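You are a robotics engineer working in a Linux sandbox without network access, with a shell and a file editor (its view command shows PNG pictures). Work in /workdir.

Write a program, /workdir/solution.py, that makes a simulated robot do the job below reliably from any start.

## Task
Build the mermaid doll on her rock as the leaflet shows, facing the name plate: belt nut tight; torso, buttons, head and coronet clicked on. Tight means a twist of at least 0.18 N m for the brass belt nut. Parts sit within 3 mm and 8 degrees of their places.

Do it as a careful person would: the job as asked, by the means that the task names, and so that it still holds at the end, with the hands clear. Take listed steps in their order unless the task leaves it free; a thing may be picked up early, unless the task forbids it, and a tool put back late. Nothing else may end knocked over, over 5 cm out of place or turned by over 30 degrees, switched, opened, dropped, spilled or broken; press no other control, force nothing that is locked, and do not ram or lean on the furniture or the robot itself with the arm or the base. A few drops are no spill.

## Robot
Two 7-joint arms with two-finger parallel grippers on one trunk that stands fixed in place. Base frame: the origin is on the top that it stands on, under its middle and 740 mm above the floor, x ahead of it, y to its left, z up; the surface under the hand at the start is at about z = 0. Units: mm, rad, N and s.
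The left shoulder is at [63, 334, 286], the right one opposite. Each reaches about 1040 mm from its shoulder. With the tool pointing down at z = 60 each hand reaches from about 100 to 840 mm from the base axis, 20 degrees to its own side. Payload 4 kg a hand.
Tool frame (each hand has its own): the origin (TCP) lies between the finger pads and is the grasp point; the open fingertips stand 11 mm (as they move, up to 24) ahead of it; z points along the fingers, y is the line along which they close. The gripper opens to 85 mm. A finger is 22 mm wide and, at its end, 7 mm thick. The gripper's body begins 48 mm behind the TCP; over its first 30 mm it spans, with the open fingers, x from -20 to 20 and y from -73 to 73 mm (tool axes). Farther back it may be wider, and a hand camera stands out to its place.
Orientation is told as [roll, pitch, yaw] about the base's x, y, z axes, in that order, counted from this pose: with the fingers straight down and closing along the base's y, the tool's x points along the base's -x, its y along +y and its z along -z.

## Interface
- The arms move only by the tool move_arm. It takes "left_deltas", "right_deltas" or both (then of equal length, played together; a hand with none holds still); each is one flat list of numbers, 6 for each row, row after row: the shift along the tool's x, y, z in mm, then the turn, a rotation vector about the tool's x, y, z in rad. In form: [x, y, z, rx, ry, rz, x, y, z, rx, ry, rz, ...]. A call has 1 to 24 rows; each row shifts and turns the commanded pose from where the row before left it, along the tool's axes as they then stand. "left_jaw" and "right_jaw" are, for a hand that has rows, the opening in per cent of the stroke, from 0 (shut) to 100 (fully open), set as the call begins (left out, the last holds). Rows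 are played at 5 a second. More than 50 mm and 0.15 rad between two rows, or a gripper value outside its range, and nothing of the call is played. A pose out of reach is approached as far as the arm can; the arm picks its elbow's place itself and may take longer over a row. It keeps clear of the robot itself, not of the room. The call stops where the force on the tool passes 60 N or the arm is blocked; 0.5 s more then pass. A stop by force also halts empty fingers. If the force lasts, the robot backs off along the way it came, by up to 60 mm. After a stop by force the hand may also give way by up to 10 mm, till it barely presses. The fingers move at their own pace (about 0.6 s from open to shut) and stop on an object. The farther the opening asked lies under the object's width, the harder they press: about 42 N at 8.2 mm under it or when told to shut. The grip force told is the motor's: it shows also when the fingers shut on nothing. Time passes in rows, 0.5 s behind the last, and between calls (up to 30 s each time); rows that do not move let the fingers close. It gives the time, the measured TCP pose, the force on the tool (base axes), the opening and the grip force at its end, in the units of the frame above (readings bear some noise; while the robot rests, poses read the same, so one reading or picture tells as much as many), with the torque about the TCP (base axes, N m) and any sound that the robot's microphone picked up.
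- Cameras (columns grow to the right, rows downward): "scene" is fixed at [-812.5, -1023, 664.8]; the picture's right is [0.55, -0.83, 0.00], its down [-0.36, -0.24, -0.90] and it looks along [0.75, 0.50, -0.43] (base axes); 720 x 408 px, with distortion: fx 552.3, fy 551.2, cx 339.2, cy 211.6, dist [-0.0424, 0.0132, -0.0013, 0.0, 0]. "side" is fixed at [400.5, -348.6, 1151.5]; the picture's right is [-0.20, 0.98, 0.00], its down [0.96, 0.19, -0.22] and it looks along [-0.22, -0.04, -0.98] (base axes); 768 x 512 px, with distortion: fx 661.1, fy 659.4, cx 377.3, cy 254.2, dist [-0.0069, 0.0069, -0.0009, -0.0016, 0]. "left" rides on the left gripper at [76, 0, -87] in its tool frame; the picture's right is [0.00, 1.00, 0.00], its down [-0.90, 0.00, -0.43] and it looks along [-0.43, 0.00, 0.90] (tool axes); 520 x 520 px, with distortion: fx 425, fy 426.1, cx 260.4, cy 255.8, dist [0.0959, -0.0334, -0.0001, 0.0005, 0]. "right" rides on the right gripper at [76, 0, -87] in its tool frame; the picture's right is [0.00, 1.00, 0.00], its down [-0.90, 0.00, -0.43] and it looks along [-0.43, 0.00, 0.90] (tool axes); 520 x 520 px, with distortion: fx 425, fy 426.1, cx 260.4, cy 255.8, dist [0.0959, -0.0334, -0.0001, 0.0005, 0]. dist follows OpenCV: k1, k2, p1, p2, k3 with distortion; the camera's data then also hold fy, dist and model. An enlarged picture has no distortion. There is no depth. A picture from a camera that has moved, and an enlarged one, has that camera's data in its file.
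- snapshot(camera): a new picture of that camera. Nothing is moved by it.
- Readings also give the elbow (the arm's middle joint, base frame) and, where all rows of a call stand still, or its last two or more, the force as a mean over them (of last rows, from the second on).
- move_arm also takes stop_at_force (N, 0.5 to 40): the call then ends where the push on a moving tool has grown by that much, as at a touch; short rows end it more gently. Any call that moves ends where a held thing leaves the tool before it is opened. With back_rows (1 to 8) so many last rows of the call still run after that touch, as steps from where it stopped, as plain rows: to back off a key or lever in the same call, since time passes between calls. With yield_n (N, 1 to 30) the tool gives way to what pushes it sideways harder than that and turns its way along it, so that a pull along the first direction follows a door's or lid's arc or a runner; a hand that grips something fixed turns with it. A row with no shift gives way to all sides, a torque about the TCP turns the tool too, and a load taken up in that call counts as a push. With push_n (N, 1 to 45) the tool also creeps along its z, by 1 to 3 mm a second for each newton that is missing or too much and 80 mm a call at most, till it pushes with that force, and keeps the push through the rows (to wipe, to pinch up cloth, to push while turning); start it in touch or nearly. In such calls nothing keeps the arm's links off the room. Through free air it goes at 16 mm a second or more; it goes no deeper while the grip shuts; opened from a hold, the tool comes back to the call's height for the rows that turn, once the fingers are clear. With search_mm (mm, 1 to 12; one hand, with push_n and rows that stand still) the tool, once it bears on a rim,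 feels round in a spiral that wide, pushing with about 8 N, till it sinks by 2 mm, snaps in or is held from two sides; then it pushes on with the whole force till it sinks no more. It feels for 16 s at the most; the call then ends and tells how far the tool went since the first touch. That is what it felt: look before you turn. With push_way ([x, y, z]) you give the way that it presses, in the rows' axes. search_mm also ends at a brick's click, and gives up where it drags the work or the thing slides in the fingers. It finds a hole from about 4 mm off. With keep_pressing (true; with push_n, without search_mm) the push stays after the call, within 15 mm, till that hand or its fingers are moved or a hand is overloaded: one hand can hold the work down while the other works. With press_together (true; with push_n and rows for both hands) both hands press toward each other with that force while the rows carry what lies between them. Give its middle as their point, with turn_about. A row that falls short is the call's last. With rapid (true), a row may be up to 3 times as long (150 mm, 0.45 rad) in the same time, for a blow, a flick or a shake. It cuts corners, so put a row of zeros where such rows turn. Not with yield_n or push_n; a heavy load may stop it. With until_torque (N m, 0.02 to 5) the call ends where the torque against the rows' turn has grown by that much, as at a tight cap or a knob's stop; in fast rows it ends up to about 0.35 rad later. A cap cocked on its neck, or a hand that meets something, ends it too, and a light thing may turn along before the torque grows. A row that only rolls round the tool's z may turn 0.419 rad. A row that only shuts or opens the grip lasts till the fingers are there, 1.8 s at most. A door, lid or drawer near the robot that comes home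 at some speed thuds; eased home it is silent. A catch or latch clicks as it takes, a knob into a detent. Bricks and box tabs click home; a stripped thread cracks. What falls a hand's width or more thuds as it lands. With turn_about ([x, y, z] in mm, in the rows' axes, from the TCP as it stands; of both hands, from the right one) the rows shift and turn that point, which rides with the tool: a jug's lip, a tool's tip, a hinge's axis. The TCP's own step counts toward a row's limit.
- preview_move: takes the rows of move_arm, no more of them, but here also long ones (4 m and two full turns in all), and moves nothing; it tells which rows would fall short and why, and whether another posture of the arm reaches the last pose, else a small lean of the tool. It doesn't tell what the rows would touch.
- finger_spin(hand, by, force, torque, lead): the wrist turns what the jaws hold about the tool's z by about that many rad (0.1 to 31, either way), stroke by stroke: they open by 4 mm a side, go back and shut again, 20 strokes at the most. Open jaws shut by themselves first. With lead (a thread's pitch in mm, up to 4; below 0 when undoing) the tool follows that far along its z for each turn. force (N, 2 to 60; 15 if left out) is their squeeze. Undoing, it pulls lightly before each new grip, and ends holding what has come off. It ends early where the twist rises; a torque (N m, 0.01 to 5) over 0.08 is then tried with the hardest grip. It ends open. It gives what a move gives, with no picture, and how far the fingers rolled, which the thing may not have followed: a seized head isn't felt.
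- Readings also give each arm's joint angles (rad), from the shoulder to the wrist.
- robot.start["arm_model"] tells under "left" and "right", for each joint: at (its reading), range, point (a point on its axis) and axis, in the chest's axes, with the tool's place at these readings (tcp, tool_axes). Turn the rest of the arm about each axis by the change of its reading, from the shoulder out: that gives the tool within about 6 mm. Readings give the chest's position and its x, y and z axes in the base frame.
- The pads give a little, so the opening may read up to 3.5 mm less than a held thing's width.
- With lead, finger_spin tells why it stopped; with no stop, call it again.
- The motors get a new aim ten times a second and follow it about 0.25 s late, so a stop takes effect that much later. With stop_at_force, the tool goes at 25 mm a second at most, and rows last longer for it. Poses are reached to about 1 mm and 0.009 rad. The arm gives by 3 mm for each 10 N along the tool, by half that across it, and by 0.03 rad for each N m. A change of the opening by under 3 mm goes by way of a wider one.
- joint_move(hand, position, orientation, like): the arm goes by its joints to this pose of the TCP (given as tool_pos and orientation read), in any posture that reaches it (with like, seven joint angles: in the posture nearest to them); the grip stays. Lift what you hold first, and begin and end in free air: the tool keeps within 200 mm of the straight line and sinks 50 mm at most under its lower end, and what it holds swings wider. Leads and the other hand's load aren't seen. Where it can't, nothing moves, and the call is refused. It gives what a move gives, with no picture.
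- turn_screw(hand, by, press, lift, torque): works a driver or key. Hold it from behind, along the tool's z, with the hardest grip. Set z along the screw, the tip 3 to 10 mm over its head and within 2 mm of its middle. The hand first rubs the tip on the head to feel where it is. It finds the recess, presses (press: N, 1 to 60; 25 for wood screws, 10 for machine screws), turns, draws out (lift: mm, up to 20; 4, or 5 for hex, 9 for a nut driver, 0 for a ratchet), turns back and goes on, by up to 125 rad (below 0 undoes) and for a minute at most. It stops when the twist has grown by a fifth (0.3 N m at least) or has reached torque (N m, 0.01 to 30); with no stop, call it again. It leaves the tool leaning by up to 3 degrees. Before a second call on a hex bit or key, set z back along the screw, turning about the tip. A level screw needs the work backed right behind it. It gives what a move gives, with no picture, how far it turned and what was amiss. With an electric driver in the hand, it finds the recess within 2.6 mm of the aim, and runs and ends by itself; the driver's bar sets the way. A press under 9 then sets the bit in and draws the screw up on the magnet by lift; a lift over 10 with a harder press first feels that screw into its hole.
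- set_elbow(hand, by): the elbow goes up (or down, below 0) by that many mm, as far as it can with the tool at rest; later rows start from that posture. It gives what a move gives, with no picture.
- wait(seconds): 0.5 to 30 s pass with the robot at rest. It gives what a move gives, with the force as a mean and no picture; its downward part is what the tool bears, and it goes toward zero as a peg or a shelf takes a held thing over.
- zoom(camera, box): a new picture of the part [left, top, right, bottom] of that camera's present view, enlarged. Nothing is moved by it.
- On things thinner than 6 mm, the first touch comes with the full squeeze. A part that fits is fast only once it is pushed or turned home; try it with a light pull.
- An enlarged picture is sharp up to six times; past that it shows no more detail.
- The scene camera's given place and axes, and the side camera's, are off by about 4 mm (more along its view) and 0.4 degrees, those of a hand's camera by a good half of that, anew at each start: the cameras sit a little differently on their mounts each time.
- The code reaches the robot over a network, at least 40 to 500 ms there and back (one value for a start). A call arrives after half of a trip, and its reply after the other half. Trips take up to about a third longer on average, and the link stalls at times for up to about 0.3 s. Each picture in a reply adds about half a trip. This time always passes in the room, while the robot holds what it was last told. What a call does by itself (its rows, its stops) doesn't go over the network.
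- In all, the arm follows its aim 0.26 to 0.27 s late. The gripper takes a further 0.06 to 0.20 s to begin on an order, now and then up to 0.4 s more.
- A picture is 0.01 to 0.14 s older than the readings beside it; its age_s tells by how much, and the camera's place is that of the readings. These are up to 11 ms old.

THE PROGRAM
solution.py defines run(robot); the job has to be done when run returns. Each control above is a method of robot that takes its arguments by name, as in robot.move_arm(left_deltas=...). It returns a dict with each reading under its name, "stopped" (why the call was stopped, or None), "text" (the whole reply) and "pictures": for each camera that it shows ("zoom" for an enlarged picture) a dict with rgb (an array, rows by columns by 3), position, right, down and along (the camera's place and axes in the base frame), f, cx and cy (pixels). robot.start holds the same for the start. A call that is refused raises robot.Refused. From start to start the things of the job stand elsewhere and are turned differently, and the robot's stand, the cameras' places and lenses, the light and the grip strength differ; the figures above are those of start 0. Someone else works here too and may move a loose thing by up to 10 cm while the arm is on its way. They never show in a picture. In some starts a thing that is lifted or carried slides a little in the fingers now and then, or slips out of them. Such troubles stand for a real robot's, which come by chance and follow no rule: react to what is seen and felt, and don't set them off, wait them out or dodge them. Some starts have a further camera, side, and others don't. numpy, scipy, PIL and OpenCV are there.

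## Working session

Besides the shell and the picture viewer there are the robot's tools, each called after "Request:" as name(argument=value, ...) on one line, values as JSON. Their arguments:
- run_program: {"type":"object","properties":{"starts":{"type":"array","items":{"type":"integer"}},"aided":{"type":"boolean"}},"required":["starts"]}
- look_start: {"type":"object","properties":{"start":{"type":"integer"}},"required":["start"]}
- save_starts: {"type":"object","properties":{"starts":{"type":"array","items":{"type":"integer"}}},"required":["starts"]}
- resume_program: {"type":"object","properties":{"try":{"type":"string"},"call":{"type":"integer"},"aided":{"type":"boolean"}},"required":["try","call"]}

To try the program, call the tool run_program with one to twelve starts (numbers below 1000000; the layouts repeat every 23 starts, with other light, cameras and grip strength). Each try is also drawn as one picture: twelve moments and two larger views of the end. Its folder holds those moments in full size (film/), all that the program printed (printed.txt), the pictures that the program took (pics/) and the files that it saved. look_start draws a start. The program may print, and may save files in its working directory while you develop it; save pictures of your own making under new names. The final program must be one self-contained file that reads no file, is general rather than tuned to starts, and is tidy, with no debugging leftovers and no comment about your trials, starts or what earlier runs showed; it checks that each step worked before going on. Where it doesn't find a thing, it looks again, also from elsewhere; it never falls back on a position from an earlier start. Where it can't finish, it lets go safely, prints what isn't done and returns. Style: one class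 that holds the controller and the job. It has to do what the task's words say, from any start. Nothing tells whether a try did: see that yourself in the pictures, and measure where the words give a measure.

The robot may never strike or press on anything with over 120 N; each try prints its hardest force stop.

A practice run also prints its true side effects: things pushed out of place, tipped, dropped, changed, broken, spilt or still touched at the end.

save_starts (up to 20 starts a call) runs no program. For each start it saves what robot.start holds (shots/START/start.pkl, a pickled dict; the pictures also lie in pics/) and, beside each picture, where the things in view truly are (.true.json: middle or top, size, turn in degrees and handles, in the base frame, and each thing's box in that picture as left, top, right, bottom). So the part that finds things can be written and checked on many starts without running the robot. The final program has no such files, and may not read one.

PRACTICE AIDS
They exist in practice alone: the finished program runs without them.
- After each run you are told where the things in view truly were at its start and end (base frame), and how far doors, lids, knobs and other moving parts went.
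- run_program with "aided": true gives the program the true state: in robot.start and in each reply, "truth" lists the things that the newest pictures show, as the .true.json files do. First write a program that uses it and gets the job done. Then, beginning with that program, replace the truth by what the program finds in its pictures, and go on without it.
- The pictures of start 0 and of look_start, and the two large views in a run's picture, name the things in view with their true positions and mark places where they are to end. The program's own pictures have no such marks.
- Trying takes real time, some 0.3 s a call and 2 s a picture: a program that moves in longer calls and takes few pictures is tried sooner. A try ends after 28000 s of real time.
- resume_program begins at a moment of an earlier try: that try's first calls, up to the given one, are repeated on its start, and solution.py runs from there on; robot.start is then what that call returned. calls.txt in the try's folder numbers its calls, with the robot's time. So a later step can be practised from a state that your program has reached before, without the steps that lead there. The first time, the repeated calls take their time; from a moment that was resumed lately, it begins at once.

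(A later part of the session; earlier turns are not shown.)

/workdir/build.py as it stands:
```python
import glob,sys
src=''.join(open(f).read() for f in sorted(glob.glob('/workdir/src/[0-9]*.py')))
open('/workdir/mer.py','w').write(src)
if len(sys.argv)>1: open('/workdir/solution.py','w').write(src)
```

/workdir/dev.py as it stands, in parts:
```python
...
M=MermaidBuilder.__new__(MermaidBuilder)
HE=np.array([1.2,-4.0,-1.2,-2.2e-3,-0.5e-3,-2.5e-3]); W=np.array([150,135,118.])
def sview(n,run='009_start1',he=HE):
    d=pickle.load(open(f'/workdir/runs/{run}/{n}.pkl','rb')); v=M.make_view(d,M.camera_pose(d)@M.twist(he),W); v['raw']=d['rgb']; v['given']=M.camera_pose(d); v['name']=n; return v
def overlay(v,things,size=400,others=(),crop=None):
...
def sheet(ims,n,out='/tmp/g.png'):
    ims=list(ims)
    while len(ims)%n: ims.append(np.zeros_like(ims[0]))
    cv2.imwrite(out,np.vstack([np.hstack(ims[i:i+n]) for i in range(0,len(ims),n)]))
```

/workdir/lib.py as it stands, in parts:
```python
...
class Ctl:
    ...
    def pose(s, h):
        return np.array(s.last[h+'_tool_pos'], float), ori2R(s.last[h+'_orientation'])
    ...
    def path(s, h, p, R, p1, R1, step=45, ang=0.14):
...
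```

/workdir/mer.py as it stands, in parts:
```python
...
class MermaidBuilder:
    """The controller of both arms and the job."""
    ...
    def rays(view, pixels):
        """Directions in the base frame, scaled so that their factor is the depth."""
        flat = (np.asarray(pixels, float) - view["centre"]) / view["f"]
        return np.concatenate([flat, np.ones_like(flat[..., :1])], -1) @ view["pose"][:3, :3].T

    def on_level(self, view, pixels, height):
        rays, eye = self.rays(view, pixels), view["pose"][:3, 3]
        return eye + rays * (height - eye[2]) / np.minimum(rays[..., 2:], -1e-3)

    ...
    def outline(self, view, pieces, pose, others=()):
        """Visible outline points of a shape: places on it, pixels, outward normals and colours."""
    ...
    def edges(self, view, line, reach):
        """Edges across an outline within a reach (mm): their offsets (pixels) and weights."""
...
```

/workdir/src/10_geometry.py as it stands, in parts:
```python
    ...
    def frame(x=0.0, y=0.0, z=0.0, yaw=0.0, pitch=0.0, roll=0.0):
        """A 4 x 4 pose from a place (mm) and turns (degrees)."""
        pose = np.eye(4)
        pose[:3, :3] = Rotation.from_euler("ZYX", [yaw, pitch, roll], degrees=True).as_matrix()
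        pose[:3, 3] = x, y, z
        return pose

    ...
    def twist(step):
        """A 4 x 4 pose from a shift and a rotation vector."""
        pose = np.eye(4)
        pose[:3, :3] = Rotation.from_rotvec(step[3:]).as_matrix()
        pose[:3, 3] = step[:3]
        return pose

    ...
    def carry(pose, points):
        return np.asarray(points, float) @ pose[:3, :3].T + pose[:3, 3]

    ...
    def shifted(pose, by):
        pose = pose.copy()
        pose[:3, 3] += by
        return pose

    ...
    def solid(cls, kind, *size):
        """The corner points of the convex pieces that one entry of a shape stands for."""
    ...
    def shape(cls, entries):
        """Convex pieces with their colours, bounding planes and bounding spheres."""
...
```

View /tmp/g.png

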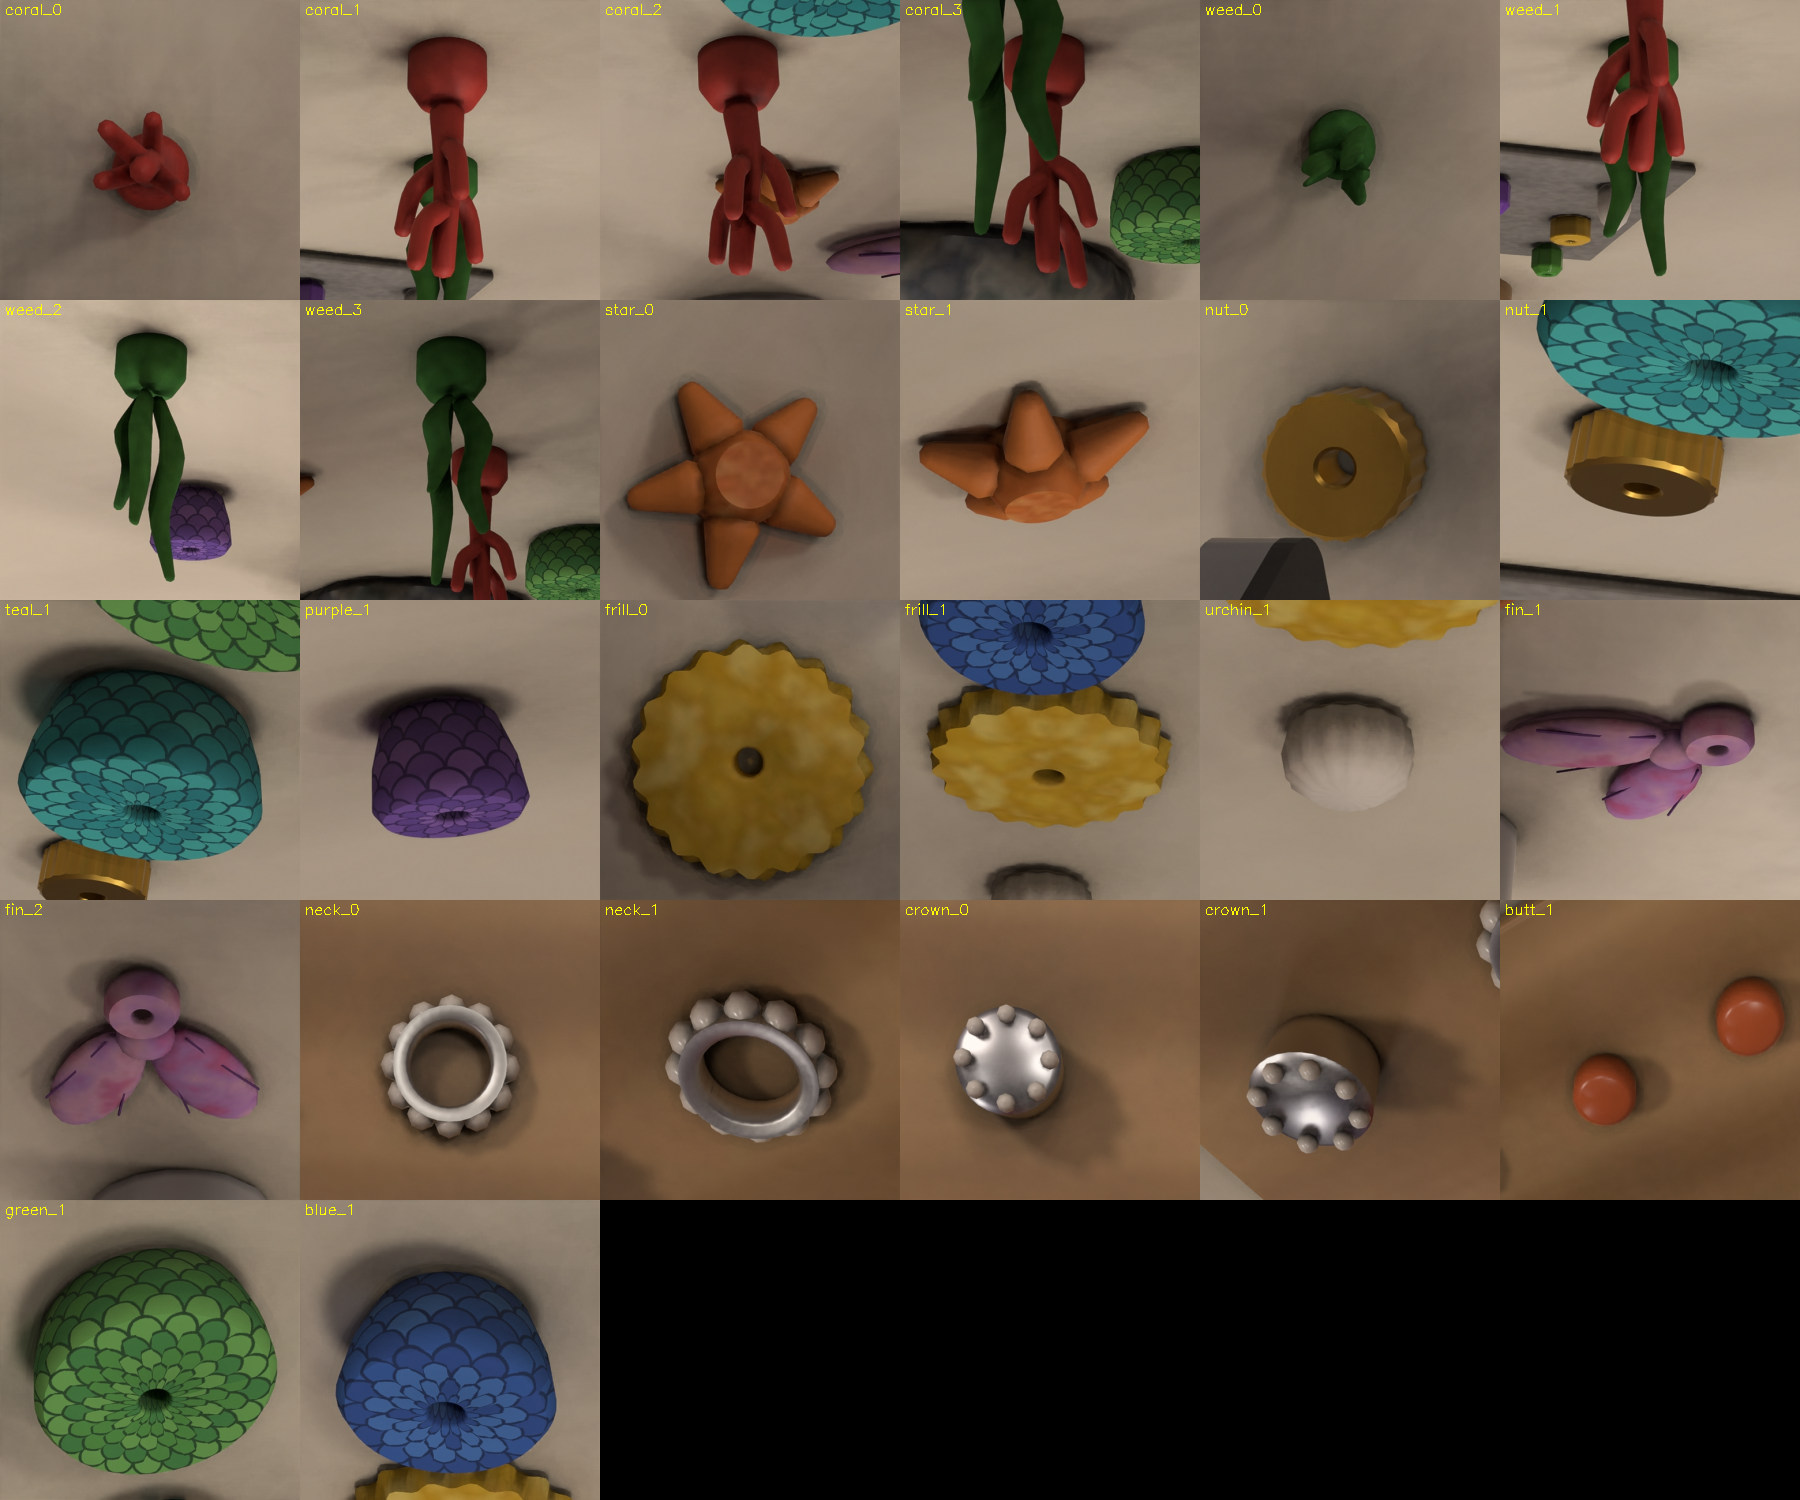

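```bash
cd /workdir
mkdir -p tools; (echo "import sys; sys.path.insert(0,'/workdir')"; cat /tmp/carve.py) > tools/carve.py; python3 tools/carve.py && cp /tmp/g.png /tmp/carve.png
```

```text
(no output)
```

View /tmp/carve.png

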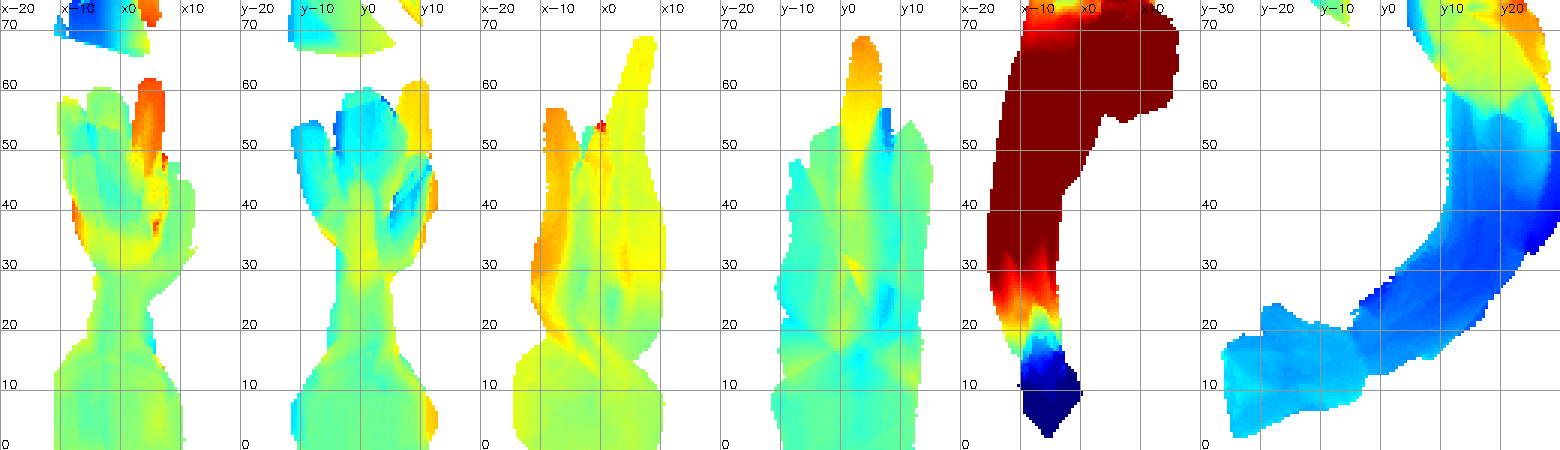

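```bash
cd /workdir; cat > tools/tri.py <<'E'
import sys; sys.path.insert(0,'/workdir')
from dev import *
def tri(obs,s=300):
    A=np.zeros((3,3));b=np.zeros(3);L=[]
    for v,uv in obs:
        d=M.rays(v,np.array(uv)*520/s); d/=np.linalg.norm(d); P=np.eye(3)-np.outer(d,d); o=v['pose'][:3,3]; A+=P;b+=P@o;L.append((P,o))
    X=np.linalg.solve(A,b); return X,max(np.linalg.norm(P@(X-o)) for P,o in L)
def match(name,T,pts,s=300,th=1.2):
    V=[sview(f'{name}_{i}') for i in pts]
    for c in itertools.product(*pts.values()):
        X,e=tri(list(zip(V,c)),s)
        if e<th: print(name,c,M.carry(np.linalg.inv(T),X).round(1),round(e,2))
if __name__=='__main__':
    T=M.frame(320,357,0,-99)
    match('coral',T,{0:[(153,118),(105,126),(100,181),(182,195),(145,165)],1:[(100,230),(157,192),(113,265),(143,270),(177,258)],2:[(116,256),(140,268),(185,263),(134,213),(190,205)]})
    match('coral',T,{1:[(147,65)],2:[(138,65)]})
    T=M.frame(308,428,0,-134)
    match('weed',T,{2:[(168,277),(134,220),(118,206),(151,60),(172,145),(140,130),(121,135),(159,215)],3:[(136,280),(183,228),(131,188),(151,65),(178,135),(137,130),(140,215),(168,190)]},th=1.0)
    T=M.frame(325,-118,0,-111)
    match('rarm',T,{0:[(174,335)],2:[(275,345)],3:[(254,298)]},380,3)
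    match('rarm',T,{0:[(228,328)],2:[(287,300)],3:[(208,255)]},380,3)
    match('rarm',T,{0:[(207,163)],2:[(172,112)]},380,3)
    match('rarm',T,{0:[(200,70)],2:[(77,90)]},380,3)
    match('rarm',T,{2:[(270,170)],3:[(183,125)]},380,4)
    T=M.frame(268,-68,8,-111)
    for n,a,b,c in (('pegL',(90,203),(92,292),None),('pegR',(317,208),(305,224),None),('dowel',(216,211),(206,315),None),('collar',(206,208),(196,262),None)):
        match('torso',T,{0:[a],1:[b]},380,4)
    match('head',M.frame(246,-130,8,-111),{0:[(177,201)],1:[(173,310)]},380,9);match('head',M.frame(246,-130,8,-111),{0:[(177,582-380)],3:[(186,332)]},380,9)
    match('wig',M.frame(222,-191,0,-111),{0:[(153,206)],1:[(163,335)],3:[(187,355)]},380,4)
    T=M.frame(172,257,0,-126)
    match('fin',T,{1:[(217,150)],2:[(142,117)]},300,4)
    for n,a in (('crown',(106,160)),('neck',(150,165))): print(n,M.on_level(sview(n+'_0'),np.array(a)*520/300,22 if n=='crown' else 15))
    print(M.on_level(sview('butt_1'),np.array([[105,190],[250,117]])*520/300,14))
    print(M.carry(np.linalg.inv(T),M.on_level(sview('fin_2'),np.array([[62,215],[243,210],[146,145],[60,160],[125,195]])*520/300,6)))
    print(M.carry(np.linalg.inv(M.frame(234,336,0,-134)),M.on_level(sview('star_0'),np.array([[90,86],[210,102],[231,224],[120,284],[32,197]])*520/300,4)))
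E
python3 tools/tri.py
```

```text
coral ((153, 118), (157, 192), (190, 205)) [10.6  0.4 41.8] 0.75
coral ((105, 126), (113, 265), (185, 263)) [ 5.7  9.6 59.7] 0.4
coral ((100, 181), (100, 230), (134, 213)) [-6.1  9.8 47.5] 0.32
coral ((182, 195), (177, 258), (116, 256)) [ -6.3 -10.   52. ] 0.44
coral ((145, 165), (143, 270), (140, 268)) [-2.  -0.4 57.7] 0.79
coral ((147, 65), (138, 65)) [-0.4  0.   2.3] 0.18
weed ((168, 277), (136, 280)) [ 6.9  4.  67.5] 0.03
weed ((134, 220), (183, 228)) [-7.9  7.6 55.4] 0.07
weed ((134, 220), (140, 215)) [-1.1 -2.  52. ] 0.31
weed ((118, 206), (131, 188)) [-3.2 -7.5 46.6] 0.05
weed ((151, 60), (151, 65)) [-1.4  1.6  3.3] 0.03
weed ((140, 130), (178, 135)) [-7.3  6.2 28.1] 0.86
weed ((140, 130), (137, 130)) [-0.4 -2.4 25.2] 0.96
weed ((121, 135), (178, 135)) [-10.9   2.8  30.1] 0.36
weed ((159, 215), (183, 228)) [-3.3 12.  53.6] 0.61
weed ((159, 215), (140, 215)) [ 3.8  2.4 49.9] 0.24
rarm ((174, 335), (275, 345), (254, 298)) [ 6.7 18.5 86.4] 0.29
rarm ((228, 328), (287, 300), (208, 255)) [-5.2 19.  80.6] 0.68
rarm ((207, 163), (172, 112)) [-7.8 -2.3 31.9] 0.41
rarm ((200, 70), (77, 90)) [ -6.3 -24.4  24.5] 0.46
rarm ((270, 170), (183, 125)) [-10.4  18.7  48.8] 1.18
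torso ((90, 203), (92, 292)) [28.8  0.2 59.2] 0.11
torso ((317, 208), (305, 224)) [-26.6   0.1  59.7] 0.08
torso ((216, 211), (206, 315)) [ 1.5  0.3 76.7] 0.95
torso ((206, 208), (196, 262)) [ 0.7  0.6 60.2] 0.04
head ((177, 201), (173, 310)) [ 1.9 -1.7 60.3] 0.4
head ((177, 202), (186, 332)) [ 2.3 -1.7 60. ] 0.04
wig ((153, 206), (163, 335), (187, 355)) [-0.9 -1.2 82. ] 0.08
fin ((217, 150), (142, 117)) [ 0.4 29.2 11. ] 0.13
crown [ 142.78 -159.55   22.  ]
neck [ 161.74 -110.37   15.  ]
[[179.68 -59.87  14.  ]
 [193.93 -23.03  14.  ]]
[[-36.61 -32.72   6.  ]
 [ 35.95 -33.89   6.  ]
 [  0.25   8.64   6.  ]
 [-31.88   2.18   6.  ]
 [-10.04 -20.87   6.  ]]
[[  4.51  18.77   4.  ]
 [ 18.13   0.27   4.  ]
 [  4.45 -18.76   4.  ]
 [-18.31 -11.53   4.  ]
 [-18.11  12.05   4.  ]]
```

```bash
cd /workdir; cat > tools/model0.py <<'E'
S={}
S['purple']=[('purple','lathe',0,0,1,[12.,0,15.,10.,16.5,21.,15.,24])]
S['blue']=[('blue','lathe',0,0,1,[16.,0,19.,10.,21.,21.,19.,24])]
S['teal']=[('teal','lathe',0,0,1,[20.,0,23.,10.,25.,21.,23.,24])]
S['green']=[('green','lathe',0,0,1,[24.,0,26.,10.,27.,21.,25.,24])]
S['frill']=[('yellow','lathe',0,0,1,[26.5,0,26.5,10]),('yellow','round',18,'prism',0,10,[26.,-3.5,28.5,0,26.,3.5,20,0])]
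S['nut']=[('brass','lathe',0,0,1,[13.,0,13.8,0.8,13.8,11.2,13.,12])]
S['urchin']=[('white','lathe',0,0,1,[11.,0,14.,4.,15.,9.,13.5,14.,9.,17.5,4.,19])]
S['star']=[('orange','lathe',0,0,1,[9.,0,10.,5.,9.,10.,6.,14]),('orange','round',5,'tube',[9.,0,7.,5.,19.5,0,2.5,2.])]
S['coral']=[('red','lathe',0,0,1,[10.,0,10.,11.,6.,15.]),('red','tube',[0,0,14.,4.,0.,0.,30.,3.6,-1.5,0.,44.,3.2,-1.5,-0.4,57.,2.8]),
 ('red','tube',[1.,0.,26.,2.8,8.,0.4,32.,2.6,11.,0.4,42.,2.2]),('red','tube',[0.,1.,42.,2.8,5.,7.,49.,2.6,6.1,9.6,59.5,2.2]),
 ('red','tube',[0.,1.,32.,2.8,-4.,7.,38.,2.6,-5.7,9.8,47.5,2.2]),('red','tube',[-1.,-1.,37.,2.8,-4.5,-7.,42.,2.6,-5.9,-10.,52.,2.2])]
S['weed']=[('weed','lathe',0,0,1,[10.,0,10.,10.,6.,14.]),('weed','tube',[3.,0.,14.,2.,7.5,-1.,28.,3.6,5.,1.,42.,3.4,5.2,1.,52.,3.,8.3,2.4,68.,1.2]),
 ('weed','tube',[-1.,2.,14.,2.,-5.9,4.6,28.,3.6,-3.,5.,42.,3.2,-6.5,6.,55.,1.4]),('weed','tube',[-1.,-2.,14.,2.,-2.,-7.,26.,3.4,-3.,-6.,37.,2.8,-1.8,-9.,46.5,1.2])]
S['fin']=[('pink','lathe',0,0,1,[11.,0,12.,1.,12.,11.,11.,12]),('pink','egg',0,-17.,6.,10.,11.,6.,0),('pink','mirror','egg',22.,-42.,5.5,31.,14.,5.,-57.)]
S['torso']=[('skin','lathe',0,0,0.8,[13.,0,15.,10.,17.5,30.,18.,42.,15.,50.,9.,55.]),('skin','lathe',0,0,1,[7.5,54.,7.5,61.]),('skin','mirror','box',15,33.,-6.,6.,38.,44.),
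 ('brass','mirror','box',25.3,30.,-2.3,2.3,43,60.),('wood','lathe',0,0,1,[4.,60,4.,76.,3.,78.]),('purple','mirror','egg',8.,-12.,34.,8.,3.,6.,20.)]
S['head']=[('skin','lathe',0,0,1,[9.,0,15.,6.,19.,16.,20.,28.,18.,37.,12.,43.,5.,45.]),('skin','egg',0,-20.,20.,2.,2.5,3.5,0),('brass','lathe',0,0,1,[2.3,44,2.3,59.,1.5,60.])]
S['wig']=[('yarn','lathe',0,0,1,[23.,-10.,20.,-4.,15.,0.,4,2.]),('yarn','arc',-5.,45.,2,[15.,0.,23.,-8.,26.5,-20.,26.5,-38.,23,-38.,21,-14.]),
 ('yarn','arc',135.,185.,2,[15.,0.,23.,-8.,26.5,-20.,26.5,-38.,23,-38.,21,-14.]),('yarn','arc',45,135,4,[15.,0.,23.,-8.,26.5,-20.,26.5,-54.,23,-54.,21,-14.])]
S['rarm']=[('skin','lathe',0,0,1,[7.,0,8.,1.5,8.,8.5,7.,10.]),('skin','tube',[-12.,0.,4.,5.,-16.,2.,-14.,5.5,-17.,0.,-28.,5.3,-15.5,-10.,-38.,4.3,-14.5,-19.,-44.,3.5]),('skin','egg',-14.,-27.,-47.,3.2,7.,5.5,0),
 ('hand','prism',-57,-45,[-15,-30,-12,-30,-11,-43,-15,-43])]
S['neck']=[('silver','lathe',0,0,1,[10.5,0,10.5,7]),('white','round',14,'tube',[11.,0,3.5,2.4])]
S['crown']=[('mirror','lathe',0,0,1,[9.,0,9.,13.]),('silver','lathe',0,0,1,[9.,13.,8.8,14.]),('white','round',8,'tube',[7.5,0,15.,1.7])]
S['butt']=[('button','lathe',0,0,1,[7.5,0,8.,1.,8.,7.,6.5,9.5,3.,10.5])]
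S['rock']=[('brass','lathe',0,0,1,[3.,27.,3.,152.,2.3,153.5]),('brass','lathe',0,0,1,[2.25,153,2.25,175.,1.3,177.]),
 ('brass','mirror','lathe',69.5,-29.,1,[2.,27.,2.,36.,1.,38.]),('brass','mirror','lathe',71.,22.,1,[2.,27.,2.,36.,1.,38.]),('yellow','box',-25.,25.,-86.,-82.,5.,20.),('rock','lathe',0,0,0.75,[108,0,108,15,100,27])]
POSE=dict(purple=(183,428,0,0),blue=(452,266,0,0),teal=(394,346,0,0),green=(371,264,0,0),frill=(492,329,0,-97),nut=(416,424,0,0),urchin=(537,392,0,0),star=(234,336,0,-134),coral=(320,357,0,-99),
 weed=(310.1,427.9,0,-134),fin=(195.4,239.5,0,-126),torso=(267.9,-69,8,-111),head=(243.7,-131.3,8,-111),wig=(221.2,-189.7,75,-111),rarm=(339.9,-130.9,77,-111),neck=(161,-110,8,-111),crown=(142.8,-159.5,8,-111),butt=(179.7,-59.9,8,0),rock=(279,101,0,-99))
E
cat > tools/refine.py <<'E'
import sys; sys.path.insert(0,'/workdir'); sys.path.insert(0,'/workdir/tools')
from dev import *
import glob, copy
from model0 import S,POSE
def getp(e):
    return [x for a in e for x in getp(a)] if isinstance(e,(list,tuple)) else [e] if isinstance(e,float) else []
def setp(e,it):
    return type(e)(setp(a,it) for a in e) if isinstance(e,(list,tuple)) else float(next(it)) if isinstance(e,float) else e
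def refine(name,views,ent,pose,pspread,spans=(3,2,1.5,1,1,0.8,0.8),sig=2.0,others=()):
    p0=np.array(getp(ent)); n=len(p0); nv=len(views)
    x=np.zeros(n+6+3*nv); sp=np.r_[np.full(n,sig),np.maximum(np.array(pspread)*np.repeat([1,np.pi/180],3),1e-5),np.full(3*nv,0.2)]
    def pts(x): return [p for c,*e in setp(ent,iter(p0+x[:n])) for p in M.solid(*e)]
    for span in spans:
        sh=M.shape(setp(ent,iter(p0+x[:n]))); T=pose@M.twist(x[n:n+6]); P=pts(x); off=np.cumsum([0]+[len(p) for p in P]); P=np.vstack(P)
        dP=[(np.vstack(pts(x+e*0.01))-P)/0.01 for e in np.eye(len(x))[:n]]
        rows=[];O=[];Wt=[]
        for k,v in enumerate(views):
            Tk=M.shifted(T,x[n+6+3*k:n+9+3*k]); L=M.outline(v,sh,Tk,others)
            if len(L['points'])<4: continue
            wh,w=M.edges(v,L,span); src=L['source']; a=off[src[:,0].astype(int)]+src[:,1].astype(int); b=off[src[:,0].astype(int)]+src[:,2].astype(int); t=src[:,3:]
            seen=M.carry(v['inverse']@Tk,L['points']); pull=np.c_[L['normals'],-(L['normals']*seen[:,:2]).sum(1)/seen[:,2]]*v['f']/seen[:,2:]/L['scale']
            pw=pull@v['inverse'][:3,:3]; pl=pw@T[:3,:3]; J=np.zeros((len(a),len(x)))
            for i in range(n): J[:,i]=((dP[i][a]*(1-t)+dP[i][b]*t)*pl).sum(1)
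            J[:,n:n+3]=pl; J[:,n+3:n+6]=np.cross(L['points'],pl); J[:,n+6+3*k:n+9+3*k]=pw
            rows.append(J);O.append(wh/L['scale']);Wt.append(w)
        J,O,Wt=map(np.concatenate,(rows,O,Wt)); st=np.zeros(len(x))
        for s in np.maximum(np.array([.6,.5,.4,.3,.25])*span,0.2):
            be=Wt*np.exp(-.5*((O-(J@st)[:,None])/s)**2); tot=be.sum(1); tr=tot/(tot+.25)/s**2/4; aim=(be*O).sum(1)/(tot+1e-9)
            st=np.linalg.solve((J.T*tr)@J+np.diag(sp**-2.*(1+2)),J.T@(tr*aim)-x/sp**2)
        x+=st
    score=(Wt*np.exp(-.5*((O-(J@st)[:,None])/.3)**2)).max(1).mean()
    return setp(ent,iter((p0+x[:n]).round(1))),pose@M.twist(x[n:n+6]),score
def vs(name):
    pats={'rock':['rock_?','rockl_?','rodtop_?']}.get(name,[name+'_?'])
    return [sview(os.path.basename(f)[:-4]) for p in pats for f in sorted(glob.glob(f'/workdir/runs/009_start1/{p}.pkl'))]
if __name__=='__main__':
    out=pickle.load(open('/workdir/tools/models.pkl','rb')) if os.path.exists('/workdir/tools/models.pkl') else {}
    ims=[]
    for name in sys.argv[1:]:
        V=vs(name); sp=[2,2,0,0,0,{'frill':8,'neck':8,'crown':8,'rock':1}.get(name,0)]
        if name=='rarm': sp=[2,2,0,0,0,0]
        T=M.frame(*POSE[name]); 
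        if name=='rarm': T=T@M.frame(pitch=-3,roll=2.5); sp=[2,2,1,3,3,0]
        if name=='wig': sp=[.3,.3,0,0,0,0]
        e,T,sc=refine(name,V,S[name],T,sp)
        out[name]=(e,T); print(name,'%.2f'%sc,T[:3,3].round(1),Rot.from_matrix(T[:3,:3]).as_euler('ZYX',degrees=True).round(1),e)
        sh=M.shape(e); ims+=[overlay(v,[(sh,T)],260) for v in (V[1:4] if len(V)>3 else V+V)[:3]] if name!='rock' else [overlay(V[i],[(sh,T)],260) for i in (1,5,8)]
    pickle.dump(out,open('/workdir/tools/models.pkl','wb')); sheet(ims,6)
E
time python3 tools/refine.py purple blue teal green frill nut urchin star coral weed fin rock
```

```text
purple 0.72 [184.  427.8  -0. ] [ 0. -0. -0.] [('purple', 'lathe', 0, 0, 1, [11.1, 0, 14.9, 9.5, 16.4, 20.8, 13.7, 24])]
blue 0.88 [452.4 266.    0. ] [-0.  0.  0.] [('blue', 'lathe', 0, 0, 1, [14.2, 0, 19.0, 9.7, 20.9, 20.6, 18.5, 24])]
teal 0.81 [394.  345.9  -0. ] [-0. -0. -0.] [('teal', 'lathe', 0, 0, 1, [18.9, 0, 23.2, 10.0, 24.8, 20.5, 22.3, 24])]
green 0.78 [371.5 263.8   0. ] [0. 0. 0.] [('green', 'lathe', 0, 0, 1, [23.1, 0, 26.2, 9.9, 26.8, 20.6, 24.3, 24])]
frill 0.31 [492.7 328.6   0. ] [-94.3   0.   -0. ] [('yellow', 'lathe', 0, 0, 1, [28.4, 0, 22.6, 10]), ('yellow', 'round', 18, 'prism', 0, 10, [24.1, -2.8, 27.7, 0, 23.8, 0.5, 20, 0])]
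nut 0.76 [416.4 422.9  -0. ] [ 0.  0. -0.] [('brass', 'lathe', 0, 0, 1, [13.0, 0, 14.1, 0.9, 14.0, 10.0, 12.6, 12])]
urchin 0.17 [536.9 390.9   0. ] [ 0. -0. -0.] [('white', 'lathe', 0, 0, 1, [9.8, 0, 14.4, 3.2, 15.0, 9.3, 13.1, 14.9, 9.3, 18.1, 4.0, 19])]
star 0.67 [235.7 337.5  -0. ] [-134.    0.    0.] [('orange', 'lathe', 0, 0, 1, [8.7, 0, 9.5, 4.8, 8.6, 9.8, 5.8, 14]), ('orange', 'round', 5, 'tube', [8.5, 0, 6.1, 5.4, 18.5, 0, 3.0, 2.5])]
coral 0.88 [320.3 357.7  -0. ] [-99.   0.  -0.] [('red', 'lathe', 0, 0, 1, [10.5, 0, 10.4, 8.8, 7.2, 13.8]), ('red', 'tube', [0, 0, 14.6, 4.6, 1.4, -0.0, 29.5, 3.8, -0.1, -0.2, 43.9, 3.2, -2.0, -0.0, 57.0, 2.9]), ('red', 'tube', [1.2, -0.2, 25.7, 2.9, 8.5, -0.1, 32.0, 2.5, 10.9, -0.1, 42.1, 2.2]), ('red', 'tube', [0.6, 0.6, 42.0, 2.7, 4.7, 7.1, 48.9, 2.6, 5.9, 9.1, 59.1, 2.2]), ('red', 'tube', [-1.2, 1.5, 30.9, 2.5, -4.3, 7.3, 37.1, 2.5, -5.5, 9.4, 47.1, 2.2]), ('red', 'tube', [-0.7, -1.4, 36.9, 3.5, -4.3, -7.5, 41.9, 2.3, -5.3, -9.5, 52.1, 2.2])]
weed 0.67 [309.9 428.   -0. ] [-134.   -0.   -0.] [('weed', 'lathe', 0, 0, 1, [10.4, 0, 10.4, 8.8, 7.1, 13.9]), ('weed', 'tube', [2.2, 1.1, 14.2, 1.6, 7.5, 2.4, 30.7, 3.4, 5.8, 1.3, 41.3, 3.6, 4.7, 1.6, 51.9, 2.9, 8.5, 2.5, 67.2, 1.6]), ('weed', 'tube', [-1.0, 2.0, 13.9, 3.0, -6.7, 4.9, 27.8, 3.9, -3.4, 3.4, 42.8, 3.1, -6.5, 5.9, 55.4, 1.5]), ('weed', 'tube', [-1.1, -1.8, 14.1, 1.7, -1.3, -6.6, 26.5, 4.3, -3.8, -4.5, 37.1, 0.8, -2.0, -8.5, 46.5, 1.5])]
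fin 0.53 [195.7 239.4  -0. ] [-126.    0.    0.] [('pink', 'lathe', 0, 0, 1, [10.9, 0, 12.9, 2.7, 12.8, 8.9, 10.3, 12]), ('pink', 'egg', 0, -16.6, 5.8, 10.4, 11.0, 5.8, 0), ('pink', 'mirror', 'egg', 20.8, -41.6, 5.3, 30.3, 15.1, 5.1, -60.0)]
rock 0.80 [279.6 100.6   0. ] [-99.1  -0.    0. ] [('brass', 'lathe', 0, 0, 1, [2.9, 27.7, 2.9, 151.2, 1.9, 153.4]), ('brass', 'lathe', 0, 0, 1, [2.0, 153, 2.0, 174.1, 1.3, 175.8]), ('brass', 'mirror', 'lathe', 69.6, -29.8, 1, [1.9, 27.8, 1.9, 36.6, 1.2, 38.0]), ('brass', 'mirror', 'lathe', 71.6, 21.9, 1, [1.9, 27.9, 1.9, 36.9, 1.6, 37.7]), ('yellow', 'box', -24.5, 24.7, -86.5, -83.5, 17.5, 17.8), ('rock', 'lathe', 0, 0, 0.8, [108, 0, 108, 15, 100, 27])]
real	0m11.768s
user	0m14.039s
sys	0m0.411s
```

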